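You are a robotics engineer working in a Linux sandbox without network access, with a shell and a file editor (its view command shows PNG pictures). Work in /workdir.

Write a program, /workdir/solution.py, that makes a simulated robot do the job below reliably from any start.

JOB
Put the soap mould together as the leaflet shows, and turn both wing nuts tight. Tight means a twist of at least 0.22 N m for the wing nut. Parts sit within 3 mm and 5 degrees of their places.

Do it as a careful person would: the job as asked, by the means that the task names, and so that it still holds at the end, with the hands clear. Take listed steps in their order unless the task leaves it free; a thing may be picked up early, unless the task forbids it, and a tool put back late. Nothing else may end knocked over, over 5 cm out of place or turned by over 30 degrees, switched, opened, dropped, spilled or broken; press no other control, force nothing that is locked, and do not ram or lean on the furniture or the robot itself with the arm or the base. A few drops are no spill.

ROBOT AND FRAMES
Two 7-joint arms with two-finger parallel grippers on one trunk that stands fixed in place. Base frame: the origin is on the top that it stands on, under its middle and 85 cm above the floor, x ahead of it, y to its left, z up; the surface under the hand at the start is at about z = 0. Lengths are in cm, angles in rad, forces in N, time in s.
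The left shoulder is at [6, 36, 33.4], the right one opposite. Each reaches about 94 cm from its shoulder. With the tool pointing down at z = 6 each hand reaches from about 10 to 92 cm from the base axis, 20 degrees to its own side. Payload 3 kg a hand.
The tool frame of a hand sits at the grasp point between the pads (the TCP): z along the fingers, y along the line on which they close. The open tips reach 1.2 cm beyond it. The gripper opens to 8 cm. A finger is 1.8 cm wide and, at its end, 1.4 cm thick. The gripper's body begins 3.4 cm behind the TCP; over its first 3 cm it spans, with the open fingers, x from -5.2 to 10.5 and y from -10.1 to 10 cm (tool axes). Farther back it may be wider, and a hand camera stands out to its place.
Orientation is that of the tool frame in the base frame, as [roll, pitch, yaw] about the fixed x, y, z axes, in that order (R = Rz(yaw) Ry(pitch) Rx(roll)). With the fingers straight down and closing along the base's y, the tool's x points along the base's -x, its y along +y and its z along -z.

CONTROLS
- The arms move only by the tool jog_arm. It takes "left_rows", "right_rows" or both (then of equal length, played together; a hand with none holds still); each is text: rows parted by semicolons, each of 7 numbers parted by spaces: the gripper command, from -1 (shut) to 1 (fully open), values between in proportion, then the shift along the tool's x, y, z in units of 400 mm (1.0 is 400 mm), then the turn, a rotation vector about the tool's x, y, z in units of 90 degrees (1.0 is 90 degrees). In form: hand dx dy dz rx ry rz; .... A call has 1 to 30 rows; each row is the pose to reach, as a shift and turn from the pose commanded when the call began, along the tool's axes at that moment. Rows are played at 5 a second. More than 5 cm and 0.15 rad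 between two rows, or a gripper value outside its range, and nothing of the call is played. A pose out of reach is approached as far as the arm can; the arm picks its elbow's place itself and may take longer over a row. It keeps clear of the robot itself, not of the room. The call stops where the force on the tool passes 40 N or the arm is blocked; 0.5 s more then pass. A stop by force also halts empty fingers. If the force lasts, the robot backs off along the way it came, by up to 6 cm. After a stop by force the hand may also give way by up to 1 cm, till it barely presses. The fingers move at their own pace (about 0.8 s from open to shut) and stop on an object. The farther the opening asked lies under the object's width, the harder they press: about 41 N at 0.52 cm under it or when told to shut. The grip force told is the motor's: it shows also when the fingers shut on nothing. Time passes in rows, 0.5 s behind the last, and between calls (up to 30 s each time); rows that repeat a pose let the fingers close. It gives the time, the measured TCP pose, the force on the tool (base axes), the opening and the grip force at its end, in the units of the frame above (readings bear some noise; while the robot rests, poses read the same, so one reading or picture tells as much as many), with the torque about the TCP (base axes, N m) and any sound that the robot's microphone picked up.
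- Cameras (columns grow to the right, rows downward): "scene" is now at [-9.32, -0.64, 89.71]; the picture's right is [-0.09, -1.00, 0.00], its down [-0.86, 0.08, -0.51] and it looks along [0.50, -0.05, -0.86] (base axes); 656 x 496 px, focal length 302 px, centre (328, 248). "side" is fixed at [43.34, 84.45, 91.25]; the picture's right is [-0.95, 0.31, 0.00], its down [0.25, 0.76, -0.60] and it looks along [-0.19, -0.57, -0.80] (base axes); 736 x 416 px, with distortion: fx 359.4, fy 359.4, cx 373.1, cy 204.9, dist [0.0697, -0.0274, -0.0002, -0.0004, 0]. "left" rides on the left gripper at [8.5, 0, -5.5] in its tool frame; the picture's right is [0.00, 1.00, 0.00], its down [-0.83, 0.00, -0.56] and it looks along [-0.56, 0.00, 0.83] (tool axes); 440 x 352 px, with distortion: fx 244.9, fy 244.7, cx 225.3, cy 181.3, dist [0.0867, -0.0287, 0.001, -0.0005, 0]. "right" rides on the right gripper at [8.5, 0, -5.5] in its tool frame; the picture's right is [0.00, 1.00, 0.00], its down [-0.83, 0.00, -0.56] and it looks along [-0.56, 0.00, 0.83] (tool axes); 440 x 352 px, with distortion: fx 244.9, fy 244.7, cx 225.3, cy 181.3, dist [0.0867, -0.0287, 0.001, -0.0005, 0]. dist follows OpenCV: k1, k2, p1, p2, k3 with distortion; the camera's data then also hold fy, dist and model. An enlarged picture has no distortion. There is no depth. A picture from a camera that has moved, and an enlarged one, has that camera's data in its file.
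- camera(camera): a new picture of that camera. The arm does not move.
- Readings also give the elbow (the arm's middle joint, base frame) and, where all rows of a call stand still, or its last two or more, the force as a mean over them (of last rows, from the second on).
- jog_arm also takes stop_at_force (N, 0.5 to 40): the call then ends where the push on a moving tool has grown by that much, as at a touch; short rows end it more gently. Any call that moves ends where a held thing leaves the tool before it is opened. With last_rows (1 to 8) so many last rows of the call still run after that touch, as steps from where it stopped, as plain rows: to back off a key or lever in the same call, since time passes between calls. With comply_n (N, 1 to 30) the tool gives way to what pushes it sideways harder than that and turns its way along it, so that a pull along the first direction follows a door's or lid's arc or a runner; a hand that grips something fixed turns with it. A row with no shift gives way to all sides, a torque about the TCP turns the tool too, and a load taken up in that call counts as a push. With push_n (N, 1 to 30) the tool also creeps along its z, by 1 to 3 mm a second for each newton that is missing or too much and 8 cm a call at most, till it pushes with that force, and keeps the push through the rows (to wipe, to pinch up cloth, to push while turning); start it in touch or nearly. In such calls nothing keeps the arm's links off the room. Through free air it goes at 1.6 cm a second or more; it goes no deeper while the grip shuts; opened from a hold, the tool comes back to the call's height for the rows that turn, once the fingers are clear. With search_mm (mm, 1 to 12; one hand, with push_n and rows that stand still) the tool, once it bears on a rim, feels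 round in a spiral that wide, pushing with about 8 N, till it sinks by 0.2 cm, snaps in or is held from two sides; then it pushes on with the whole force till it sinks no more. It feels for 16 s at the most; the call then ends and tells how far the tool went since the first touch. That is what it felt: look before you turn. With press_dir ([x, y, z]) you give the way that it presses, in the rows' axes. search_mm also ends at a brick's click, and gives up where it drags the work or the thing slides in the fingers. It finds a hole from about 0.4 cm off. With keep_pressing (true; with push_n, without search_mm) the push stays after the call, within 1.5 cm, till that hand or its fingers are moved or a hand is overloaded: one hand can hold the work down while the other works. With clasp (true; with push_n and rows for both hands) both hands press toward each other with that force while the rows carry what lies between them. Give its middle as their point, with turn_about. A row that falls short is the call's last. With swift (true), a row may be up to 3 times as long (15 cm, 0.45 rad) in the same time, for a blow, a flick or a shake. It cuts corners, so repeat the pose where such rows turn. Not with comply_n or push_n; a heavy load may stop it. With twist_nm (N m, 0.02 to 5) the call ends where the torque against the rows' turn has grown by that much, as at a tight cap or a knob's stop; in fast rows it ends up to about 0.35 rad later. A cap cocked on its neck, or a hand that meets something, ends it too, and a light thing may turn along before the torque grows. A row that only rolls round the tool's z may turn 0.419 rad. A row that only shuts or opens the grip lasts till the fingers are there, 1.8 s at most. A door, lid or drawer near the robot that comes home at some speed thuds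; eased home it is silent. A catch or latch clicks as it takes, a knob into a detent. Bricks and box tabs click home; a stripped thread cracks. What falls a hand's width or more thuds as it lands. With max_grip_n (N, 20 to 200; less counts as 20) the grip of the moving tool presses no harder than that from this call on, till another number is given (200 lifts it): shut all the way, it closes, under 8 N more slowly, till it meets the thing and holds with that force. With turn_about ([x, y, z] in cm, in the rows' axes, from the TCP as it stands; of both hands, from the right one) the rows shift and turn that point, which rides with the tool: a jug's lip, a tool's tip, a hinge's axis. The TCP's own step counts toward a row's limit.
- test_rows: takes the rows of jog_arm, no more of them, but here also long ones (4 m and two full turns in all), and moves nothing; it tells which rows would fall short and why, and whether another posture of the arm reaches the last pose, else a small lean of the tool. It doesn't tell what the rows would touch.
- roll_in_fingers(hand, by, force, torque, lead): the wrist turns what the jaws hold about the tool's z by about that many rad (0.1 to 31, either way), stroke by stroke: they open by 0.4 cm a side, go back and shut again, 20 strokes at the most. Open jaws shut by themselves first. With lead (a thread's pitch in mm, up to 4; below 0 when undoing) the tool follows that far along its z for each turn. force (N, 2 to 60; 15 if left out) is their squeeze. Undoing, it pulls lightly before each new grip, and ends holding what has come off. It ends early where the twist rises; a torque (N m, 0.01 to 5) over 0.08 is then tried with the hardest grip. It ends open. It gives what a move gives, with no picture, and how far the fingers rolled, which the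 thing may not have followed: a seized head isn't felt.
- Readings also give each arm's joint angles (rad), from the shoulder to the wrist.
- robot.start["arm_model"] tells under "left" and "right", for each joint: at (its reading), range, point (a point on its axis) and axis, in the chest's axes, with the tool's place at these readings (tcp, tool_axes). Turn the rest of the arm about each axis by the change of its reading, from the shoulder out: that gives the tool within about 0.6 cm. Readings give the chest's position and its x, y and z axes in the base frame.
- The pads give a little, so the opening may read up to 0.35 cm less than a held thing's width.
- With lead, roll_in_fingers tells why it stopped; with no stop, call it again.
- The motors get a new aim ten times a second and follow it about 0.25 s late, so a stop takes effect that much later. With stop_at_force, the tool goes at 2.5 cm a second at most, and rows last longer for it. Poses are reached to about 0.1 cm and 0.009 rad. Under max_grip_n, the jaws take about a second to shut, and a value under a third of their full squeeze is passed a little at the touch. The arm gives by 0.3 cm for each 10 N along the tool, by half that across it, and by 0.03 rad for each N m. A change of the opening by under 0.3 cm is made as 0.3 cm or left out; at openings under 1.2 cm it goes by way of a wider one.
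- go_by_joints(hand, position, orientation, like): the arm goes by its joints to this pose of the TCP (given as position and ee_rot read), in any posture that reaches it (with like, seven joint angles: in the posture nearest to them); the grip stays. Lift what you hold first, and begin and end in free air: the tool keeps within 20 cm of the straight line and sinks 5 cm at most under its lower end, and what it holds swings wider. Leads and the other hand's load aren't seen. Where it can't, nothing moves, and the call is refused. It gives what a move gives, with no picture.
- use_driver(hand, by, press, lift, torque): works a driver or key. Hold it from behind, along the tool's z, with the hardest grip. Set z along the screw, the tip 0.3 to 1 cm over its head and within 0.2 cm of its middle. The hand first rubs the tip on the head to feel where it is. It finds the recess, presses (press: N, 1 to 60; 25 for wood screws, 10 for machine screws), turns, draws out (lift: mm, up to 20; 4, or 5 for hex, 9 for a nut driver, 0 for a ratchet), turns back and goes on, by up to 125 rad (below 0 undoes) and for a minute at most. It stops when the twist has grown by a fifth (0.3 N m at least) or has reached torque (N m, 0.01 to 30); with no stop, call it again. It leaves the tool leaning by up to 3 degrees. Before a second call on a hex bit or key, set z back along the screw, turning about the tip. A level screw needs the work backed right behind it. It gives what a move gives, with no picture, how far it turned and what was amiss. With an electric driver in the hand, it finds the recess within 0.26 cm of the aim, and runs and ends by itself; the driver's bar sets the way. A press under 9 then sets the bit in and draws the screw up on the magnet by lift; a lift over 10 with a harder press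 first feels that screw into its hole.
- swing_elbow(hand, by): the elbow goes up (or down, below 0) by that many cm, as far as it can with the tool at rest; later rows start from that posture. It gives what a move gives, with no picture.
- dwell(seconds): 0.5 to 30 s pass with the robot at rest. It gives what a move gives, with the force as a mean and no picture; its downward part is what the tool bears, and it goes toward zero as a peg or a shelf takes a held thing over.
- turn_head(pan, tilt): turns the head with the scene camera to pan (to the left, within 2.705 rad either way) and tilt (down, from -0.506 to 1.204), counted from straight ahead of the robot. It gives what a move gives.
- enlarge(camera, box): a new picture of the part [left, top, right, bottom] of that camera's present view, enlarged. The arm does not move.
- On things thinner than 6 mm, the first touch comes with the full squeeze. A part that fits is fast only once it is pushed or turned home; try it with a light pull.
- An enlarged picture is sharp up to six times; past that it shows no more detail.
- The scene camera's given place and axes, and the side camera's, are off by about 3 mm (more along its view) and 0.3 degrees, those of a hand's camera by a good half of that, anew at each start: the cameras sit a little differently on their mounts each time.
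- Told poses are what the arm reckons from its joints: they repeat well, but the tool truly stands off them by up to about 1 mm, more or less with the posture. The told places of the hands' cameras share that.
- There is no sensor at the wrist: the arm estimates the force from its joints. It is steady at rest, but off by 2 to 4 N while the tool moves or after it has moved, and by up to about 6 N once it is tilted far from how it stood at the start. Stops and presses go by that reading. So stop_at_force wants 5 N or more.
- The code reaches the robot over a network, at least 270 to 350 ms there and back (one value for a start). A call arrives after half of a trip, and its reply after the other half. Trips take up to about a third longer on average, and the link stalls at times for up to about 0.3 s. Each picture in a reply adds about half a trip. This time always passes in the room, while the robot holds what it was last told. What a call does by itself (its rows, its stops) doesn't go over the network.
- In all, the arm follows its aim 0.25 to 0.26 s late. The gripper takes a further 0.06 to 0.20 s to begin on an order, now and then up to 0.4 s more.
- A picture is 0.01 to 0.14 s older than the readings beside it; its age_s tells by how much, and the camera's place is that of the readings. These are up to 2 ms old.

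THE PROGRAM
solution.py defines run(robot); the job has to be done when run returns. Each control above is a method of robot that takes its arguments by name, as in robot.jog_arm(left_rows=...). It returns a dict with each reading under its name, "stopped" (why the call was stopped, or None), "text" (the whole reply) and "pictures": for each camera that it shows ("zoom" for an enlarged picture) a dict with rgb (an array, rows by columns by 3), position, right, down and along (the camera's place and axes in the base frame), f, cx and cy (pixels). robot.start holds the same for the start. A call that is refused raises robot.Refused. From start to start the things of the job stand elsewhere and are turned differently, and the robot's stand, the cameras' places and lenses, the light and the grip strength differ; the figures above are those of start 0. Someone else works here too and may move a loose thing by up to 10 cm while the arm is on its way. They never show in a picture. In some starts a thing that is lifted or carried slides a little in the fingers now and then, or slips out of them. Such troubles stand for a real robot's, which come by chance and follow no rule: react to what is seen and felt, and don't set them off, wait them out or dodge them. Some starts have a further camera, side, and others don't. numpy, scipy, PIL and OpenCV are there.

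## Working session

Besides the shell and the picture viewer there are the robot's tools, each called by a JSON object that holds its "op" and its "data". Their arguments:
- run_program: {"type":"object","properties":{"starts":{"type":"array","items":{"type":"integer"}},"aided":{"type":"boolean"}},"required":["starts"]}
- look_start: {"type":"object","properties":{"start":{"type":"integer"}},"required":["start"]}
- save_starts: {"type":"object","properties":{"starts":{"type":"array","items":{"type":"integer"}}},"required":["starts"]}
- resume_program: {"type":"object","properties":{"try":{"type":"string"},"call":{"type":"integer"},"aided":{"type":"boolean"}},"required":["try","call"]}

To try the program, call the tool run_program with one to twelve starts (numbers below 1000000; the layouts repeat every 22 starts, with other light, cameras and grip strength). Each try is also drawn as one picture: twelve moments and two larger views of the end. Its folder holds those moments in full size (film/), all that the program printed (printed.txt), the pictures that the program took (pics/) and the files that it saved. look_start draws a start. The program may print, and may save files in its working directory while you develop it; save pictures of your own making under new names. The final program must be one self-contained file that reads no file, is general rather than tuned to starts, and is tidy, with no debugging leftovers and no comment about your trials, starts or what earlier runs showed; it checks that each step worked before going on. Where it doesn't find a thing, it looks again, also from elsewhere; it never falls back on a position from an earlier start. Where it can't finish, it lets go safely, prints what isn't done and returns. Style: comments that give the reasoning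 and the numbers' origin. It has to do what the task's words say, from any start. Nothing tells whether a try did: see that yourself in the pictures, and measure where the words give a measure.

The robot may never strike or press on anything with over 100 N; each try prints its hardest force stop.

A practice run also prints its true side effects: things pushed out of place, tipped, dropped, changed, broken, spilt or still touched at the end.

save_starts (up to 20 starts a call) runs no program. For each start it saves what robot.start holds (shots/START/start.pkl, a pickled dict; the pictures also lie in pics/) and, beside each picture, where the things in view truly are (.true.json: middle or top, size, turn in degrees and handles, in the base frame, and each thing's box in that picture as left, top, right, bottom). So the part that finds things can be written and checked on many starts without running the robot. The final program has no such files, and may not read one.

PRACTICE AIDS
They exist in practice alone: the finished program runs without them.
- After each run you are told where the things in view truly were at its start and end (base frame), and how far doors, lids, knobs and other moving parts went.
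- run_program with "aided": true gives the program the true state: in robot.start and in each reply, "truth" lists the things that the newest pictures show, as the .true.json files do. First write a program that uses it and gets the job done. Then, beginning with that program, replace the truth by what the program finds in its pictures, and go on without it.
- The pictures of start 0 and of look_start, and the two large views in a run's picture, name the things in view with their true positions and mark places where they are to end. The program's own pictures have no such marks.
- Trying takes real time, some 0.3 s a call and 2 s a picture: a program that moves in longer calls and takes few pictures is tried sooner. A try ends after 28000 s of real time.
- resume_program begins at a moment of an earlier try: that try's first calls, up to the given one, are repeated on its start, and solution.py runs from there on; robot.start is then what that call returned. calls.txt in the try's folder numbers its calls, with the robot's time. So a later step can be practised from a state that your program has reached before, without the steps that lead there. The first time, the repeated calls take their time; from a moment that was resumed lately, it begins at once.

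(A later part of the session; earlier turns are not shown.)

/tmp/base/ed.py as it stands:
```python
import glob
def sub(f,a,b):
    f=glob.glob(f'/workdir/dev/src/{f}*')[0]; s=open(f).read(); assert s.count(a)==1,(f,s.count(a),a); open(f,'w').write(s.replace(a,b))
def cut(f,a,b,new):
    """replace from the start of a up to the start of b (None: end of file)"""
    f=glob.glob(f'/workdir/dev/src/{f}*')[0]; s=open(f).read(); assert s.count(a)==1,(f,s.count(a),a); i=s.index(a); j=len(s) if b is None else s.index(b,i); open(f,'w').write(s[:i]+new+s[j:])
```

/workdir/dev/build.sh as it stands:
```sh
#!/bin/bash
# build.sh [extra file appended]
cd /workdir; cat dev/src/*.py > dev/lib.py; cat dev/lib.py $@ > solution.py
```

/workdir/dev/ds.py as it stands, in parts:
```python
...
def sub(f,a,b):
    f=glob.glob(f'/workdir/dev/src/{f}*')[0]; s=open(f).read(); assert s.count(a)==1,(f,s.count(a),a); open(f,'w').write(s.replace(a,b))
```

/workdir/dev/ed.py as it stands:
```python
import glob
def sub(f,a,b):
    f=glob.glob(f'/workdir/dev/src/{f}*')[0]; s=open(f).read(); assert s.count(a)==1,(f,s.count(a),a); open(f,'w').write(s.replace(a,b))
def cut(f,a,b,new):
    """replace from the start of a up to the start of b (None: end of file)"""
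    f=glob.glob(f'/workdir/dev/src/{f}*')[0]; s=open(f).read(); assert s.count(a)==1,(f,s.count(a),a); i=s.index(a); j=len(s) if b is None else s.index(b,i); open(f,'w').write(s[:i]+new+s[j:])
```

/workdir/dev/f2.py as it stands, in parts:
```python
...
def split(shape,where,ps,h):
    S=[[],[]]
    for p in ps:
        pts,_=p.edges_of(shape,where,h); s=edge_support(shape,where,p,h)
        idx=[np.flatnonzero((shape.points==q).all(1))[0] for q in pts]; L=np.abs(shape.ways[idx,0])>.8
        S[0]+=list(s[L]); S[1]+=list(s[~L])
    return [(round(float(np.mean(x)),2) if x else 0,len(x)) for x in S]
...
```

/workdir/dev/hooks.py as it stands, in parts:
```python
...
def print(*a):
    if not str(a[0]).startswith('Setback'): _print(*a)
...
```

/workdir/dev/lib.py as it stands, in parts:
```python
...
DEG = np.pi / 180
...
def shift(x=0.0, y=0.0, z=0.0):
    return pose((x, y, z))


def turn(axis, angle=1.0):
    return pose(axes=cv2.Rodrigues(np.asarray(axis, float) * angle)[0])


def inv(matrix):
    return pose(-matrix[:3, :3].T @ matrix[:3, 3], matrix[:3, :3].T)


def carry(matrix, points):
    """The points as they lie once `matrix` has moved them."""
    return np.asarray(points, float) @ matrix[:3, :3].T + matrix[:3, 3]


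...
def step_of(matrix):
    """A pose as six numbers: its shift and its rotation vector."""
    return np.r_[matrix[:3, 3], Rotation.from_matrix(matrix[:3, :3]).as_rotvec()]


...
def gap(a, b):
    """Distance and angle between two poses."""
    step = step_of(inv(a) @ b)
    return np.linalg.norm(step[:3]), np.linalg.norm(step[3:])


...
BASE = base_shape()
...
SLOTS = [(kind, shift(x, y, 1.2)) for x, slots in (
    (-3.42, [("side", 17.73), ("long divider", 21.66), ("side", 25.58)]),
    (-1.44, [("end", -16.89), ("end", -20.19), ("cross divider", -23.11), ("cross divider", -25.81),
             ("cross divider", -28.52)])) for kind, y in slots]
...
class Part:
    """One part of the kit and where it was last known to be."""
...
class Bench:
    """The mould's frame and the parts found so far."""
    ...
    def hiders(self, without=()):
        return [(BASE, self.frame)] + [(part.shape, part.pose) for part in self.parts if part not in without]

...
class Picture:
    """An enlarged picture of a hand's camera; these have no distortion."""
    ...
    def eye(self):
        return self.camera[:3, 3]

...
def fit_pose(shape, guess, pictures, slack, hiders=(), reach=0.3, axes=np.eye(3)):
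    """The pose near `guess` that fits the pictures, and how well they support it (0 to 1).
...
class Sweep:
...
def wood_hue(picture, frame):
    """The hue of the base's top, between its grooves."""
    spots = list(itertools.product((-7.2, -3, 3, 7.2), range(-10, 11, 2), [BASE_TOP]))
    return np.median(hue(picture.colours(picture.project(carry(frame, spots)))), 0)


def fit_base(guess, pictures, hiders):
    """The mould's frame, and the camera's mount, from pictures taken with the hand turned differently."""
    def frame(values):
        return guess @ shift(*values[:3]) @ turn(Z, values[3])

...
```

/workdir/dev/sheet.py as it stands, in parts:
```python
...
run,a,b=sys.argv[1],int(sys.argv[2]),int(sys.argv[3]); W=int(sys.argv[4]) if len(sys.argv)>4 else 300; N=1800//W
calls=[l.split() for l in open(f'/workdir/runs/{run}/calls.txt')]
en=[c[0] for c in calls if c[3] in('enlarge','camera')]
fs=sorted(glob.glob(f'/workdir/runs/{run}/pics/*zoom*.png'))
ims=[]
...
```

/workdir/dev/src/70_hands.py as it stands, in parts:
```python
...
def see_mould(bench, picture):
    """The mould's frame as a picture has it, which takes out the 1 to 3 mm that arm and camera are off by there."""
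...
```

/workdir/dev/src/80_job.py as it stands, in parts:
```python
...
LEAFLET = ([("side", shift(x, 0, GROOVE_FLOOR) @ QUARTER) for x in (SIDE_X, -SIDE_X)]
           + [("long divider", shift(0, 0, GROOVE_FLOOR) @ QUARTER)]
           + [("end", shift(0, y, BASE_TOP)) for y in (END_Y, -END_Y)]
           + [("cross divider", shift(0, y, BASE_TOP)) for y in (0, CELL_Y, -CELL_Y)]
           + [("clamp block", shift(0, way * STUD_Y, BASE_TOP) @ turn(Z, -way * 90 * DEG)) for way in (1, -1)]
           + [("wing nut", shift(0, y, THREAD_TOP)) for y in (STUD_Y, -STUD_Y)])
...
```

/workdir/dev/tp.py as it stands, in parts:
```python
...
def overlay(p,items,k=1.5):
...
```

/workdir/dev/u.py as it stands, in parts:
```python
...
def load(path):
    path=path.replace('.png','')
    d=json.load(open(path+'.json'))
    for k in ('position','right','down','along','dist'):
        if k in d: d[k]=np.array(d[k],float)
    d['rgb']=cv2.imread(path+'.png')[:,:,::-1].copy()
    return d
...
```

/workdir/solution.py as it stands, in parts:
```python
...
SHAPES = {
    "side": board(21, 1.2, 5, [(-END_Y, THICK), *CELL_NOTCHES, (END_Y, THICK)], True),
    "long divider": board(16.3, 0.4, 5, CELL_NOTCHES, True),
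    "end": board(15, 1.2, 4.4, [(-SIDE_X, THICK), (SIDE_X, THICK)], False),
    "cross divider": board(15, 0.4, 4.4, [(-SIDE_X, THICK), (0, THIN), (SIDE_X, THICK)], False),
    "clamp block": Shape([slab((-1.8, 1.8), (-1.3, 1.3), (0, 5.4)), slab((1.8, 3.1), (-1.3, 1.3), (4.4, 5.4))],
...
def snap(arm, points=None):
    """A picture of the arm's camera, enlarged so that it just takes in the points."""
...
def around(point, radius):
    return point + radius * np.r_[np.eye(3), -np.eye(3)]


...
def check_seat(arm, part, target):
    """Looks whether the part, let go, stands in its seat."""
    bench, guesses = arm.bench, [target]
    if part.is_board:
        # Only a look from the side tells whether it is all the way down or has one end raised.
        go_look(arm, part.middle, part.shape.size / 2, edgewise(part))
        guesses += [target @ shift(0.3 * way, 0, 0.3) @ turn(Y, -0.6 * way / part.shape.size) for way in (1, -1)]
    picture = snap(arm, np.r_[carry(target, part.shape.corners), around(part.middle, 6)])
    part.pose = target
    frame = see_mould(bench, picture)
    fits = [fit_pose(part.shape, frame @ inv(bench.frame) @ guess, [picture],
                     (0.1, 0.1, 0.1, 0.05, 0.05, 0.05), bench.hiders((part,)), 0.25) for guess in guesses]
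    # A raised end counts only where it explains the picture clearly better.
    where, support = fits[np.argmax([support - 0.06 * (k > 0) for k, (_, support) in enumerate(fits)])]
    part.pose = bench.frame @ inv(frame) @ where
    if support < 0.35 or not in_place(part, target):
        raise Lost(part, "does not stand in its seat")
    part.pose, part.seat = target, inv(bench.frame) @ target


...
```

View /tmp/s1.png

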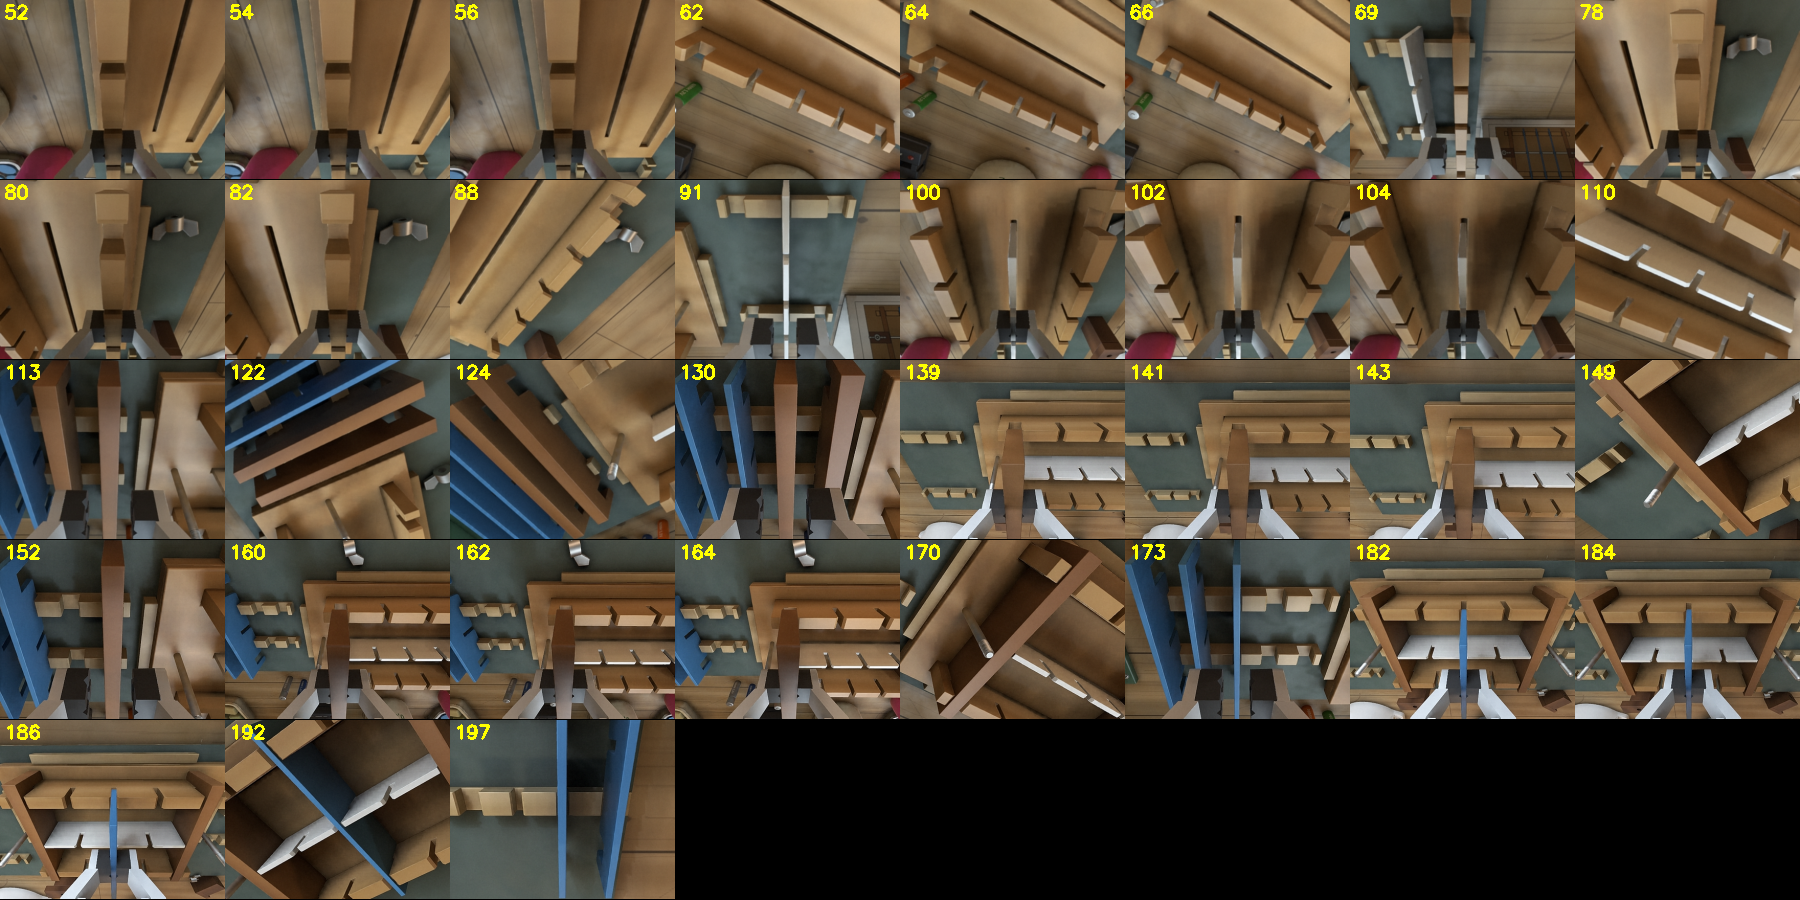

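View /tmp/s.png

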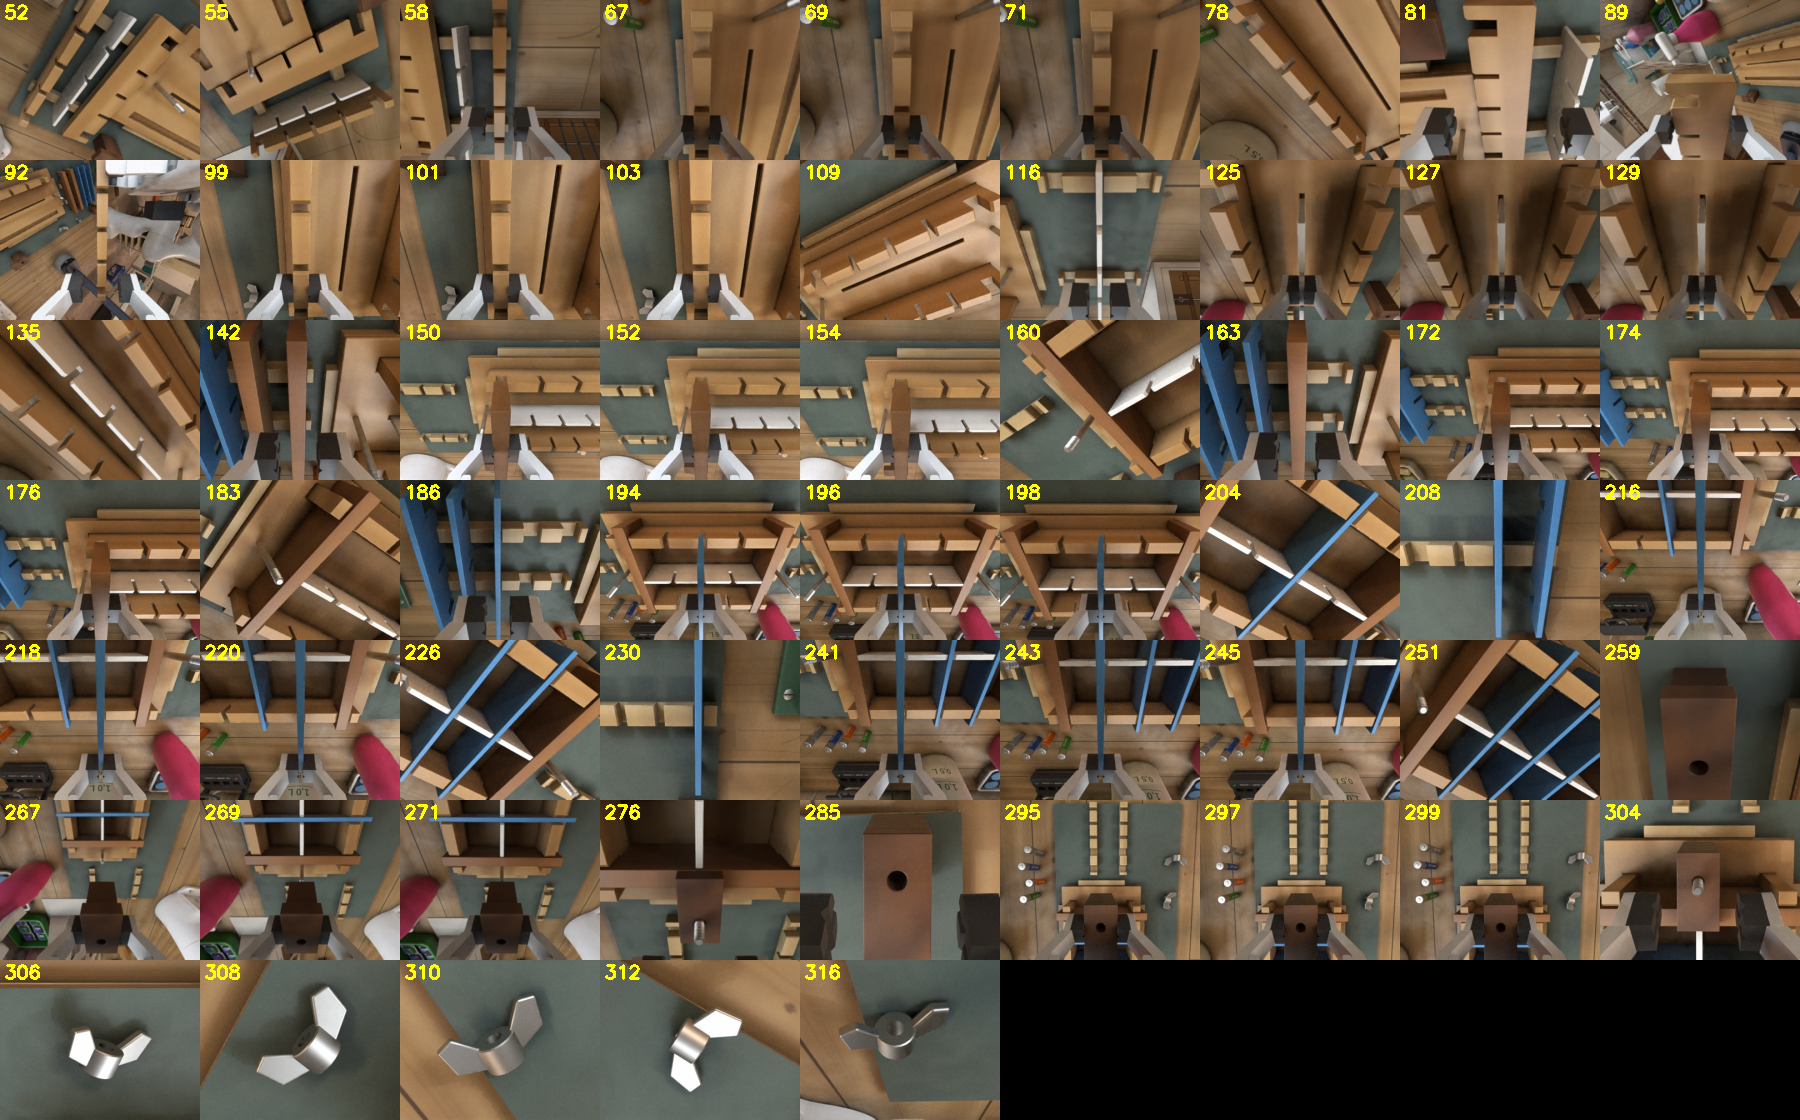

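```bash
cd /workdir && cat > /tmp/t4.py <<'E'
from tp import *
import json
ims=[]
for run,n,fx,fy,yaw in (('069_start244',61,36.6,8.05,-0.4),('070_start248',62,36.6,8.2,0),('070_start246',78,31.7,3.2,-0.4)):
    calls=[l.split() for l in open(f'/workdir/runs/{run}/calls.txt')]
    en=[int(c[0]) for c in calls if c[3] in('enlarge','camera')]
    fs=dict(zip(en,sorted(glob.glob(f'/workdir/runs/{run}/pics/*zoom*.png'))))
    def pic(n):
        s=json.load(open(fs[n].replace('.png','.json'))); s['rgb']=cv2.imread(fs[n])[:,:,::-1]
        return Picture(s,np.eye(4),[])
    b=Bench(); b.frame=shift(fx,fy)@turn(Z,yaw*DEG)
    b.parts=[Part(k,b.frame@s) for k,s in SLOTS]
    b.frame,mount=fit_base(b.frame,[pic(k) for k in en[4:7]],b.hiders()[1:])
    p=pic(n); p.camera=p.told@mount; p.wood=wood_hue(pic(en[4]),b.frame)
    target=b.frame@LEAFLET[0][1]; part=Part('side',target); b.parts=[part]
    fr=see_mould(b,p); print(run,'frame',b.frame[:3,3],'seen',step_of(inv(b.frame)@fr))
    for g in [target]+[target @ shift(0.3 * way, 0, 0.3) @ turn(Y, -0.6 * way / part.shape.size) for way in (1, -1)]:
        w,s=fit_pose(part.shape,fr@inv(b.frame)@g,[p],(0.1,0.1,0.1,0.05,0.05,0.05),b.hiders((part,)),0.25)
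        q=b.frame@inv(fr)@w
        print('  %.2f'%s,carry(q-target,part.shape.middle),'%.1f'%(gap(q,target)[1]/DEG),'%.2f'%carry(q-target,part.shape.corners)[:,2].max())
        if g is target: ims.append(overlay(p,[(BASE,fr,[(part.shape,w)]),(part.shape,w,[(BASE,fr)])],2))
cv2.imwrite('/tmp/s.png',np.hstack(ims[:2]))
E
dev/py /tmp/t4.py
```

```text
069_start244 frame [36.65  8.2  -0.01] seen [ 0.03 -0.03 -0.01  0.   -0.   -0.  ]
  0.30 [0.02 0.02 0.02] 2.0 0.33
  0.69 [-0.01  0.39  0.07] 1.1 0.17
  0.33 [ 0.11 -0.17  0.29] 5.4 0.71
070_start248 frame [36.72  8.2   0.  ] seen [ 0.11 -0.   -0.09 -0.   -0.   -0.  ]
  0.71 [ 0.07 -0.12 -0.14] 1.1 -0.11
  0.47 [-0.08  0.06  0.15] 1.0 0.33
  0.69 [ 0.05 -0.12 -0.08] 0.7 -0.07
070_start246 frame [31.79  3.21  0.  ] seen [-0.03  0.11 -0.01  0.    0.    0.  ]
  0.72 [0.06 0.02 0.05] 0.8 0.11
  0.64 [0.02 0.03 0.16] 1.2 0.35
  0.71 [ 0.   -0.02  0.17] 0.9 0.30
```

View /tmp/s.png

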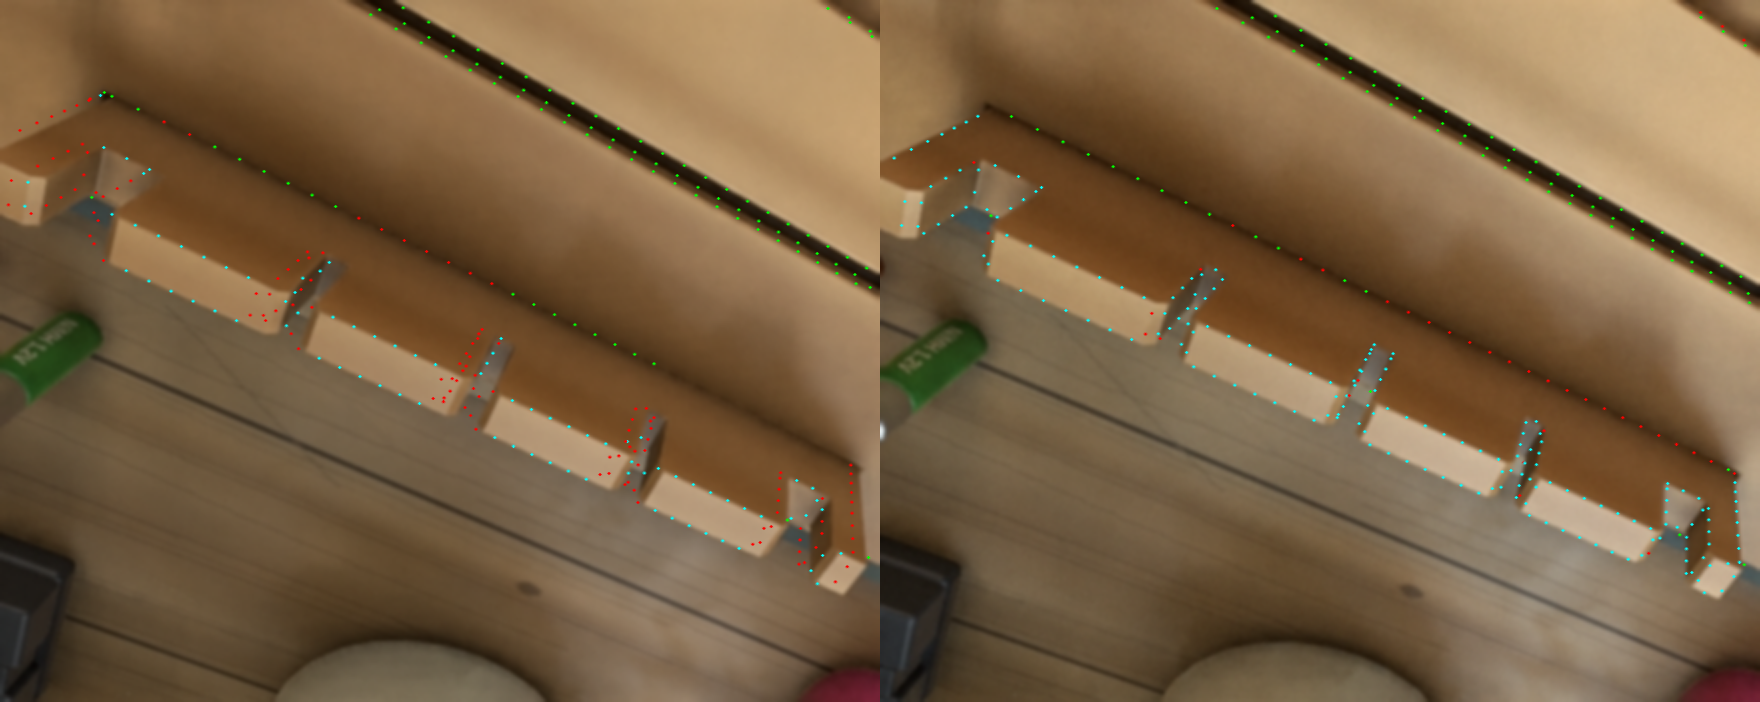

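```bash
cd /workdir && cat > /tmp/edit.py <<'E'
from ed import *
sub('70','''    picture = snap(arm, np.r_[carry(target, part.shape.corners), around(part.middle, 6)])
''','''    # The base shows where it is lengthways only at its ends, a third farther out than a board's.
    picture = snap(arm, np.r_[carry(target, part.shape.corners * (1.35, 1, 1)), around(part.middle, 6)])
''')
E
PYTHONPATH=dev:$PYTHONPATH python /tmp/edit.py && dev/build.sh && awk 'length>120' dev/src/*.py; cat > /tmp/t5.py <<'E'
from ds import *
print(BASE.low,BASE.high,[(k,s.low,s.high) for k,s in SHAPES.items()])
E
dev/py /tmp/t5.py; cp solution.py dev/solution_071.py
```

```text
[ -8.  -13.4   0.9] [ 8.  13.4  9.6] [('side', array([-10.5,  -0.6,   0. ]), array([10.5,  0.6,  5. ])), ('long divider', array([-8.15, -0.2 ,  0.  ]), array([8.15, 0.2 , 5.  ])), ('end', array([-7.5, -0.6,  0. ]), array([7.5, 0.6, 4.4])), ('cross divider', array([-7.5, -0.2,  0. ]), array([7.5, 0.2, 4.4])), ('clamp block', array([-1.8, -1.3,  0. ]), array([3.1, 1.3, 5.4])), ('wing nut', array([-2.07, -0.8 ,  0.  ]), array([2.07, 0.8 , 2.07]))]
```

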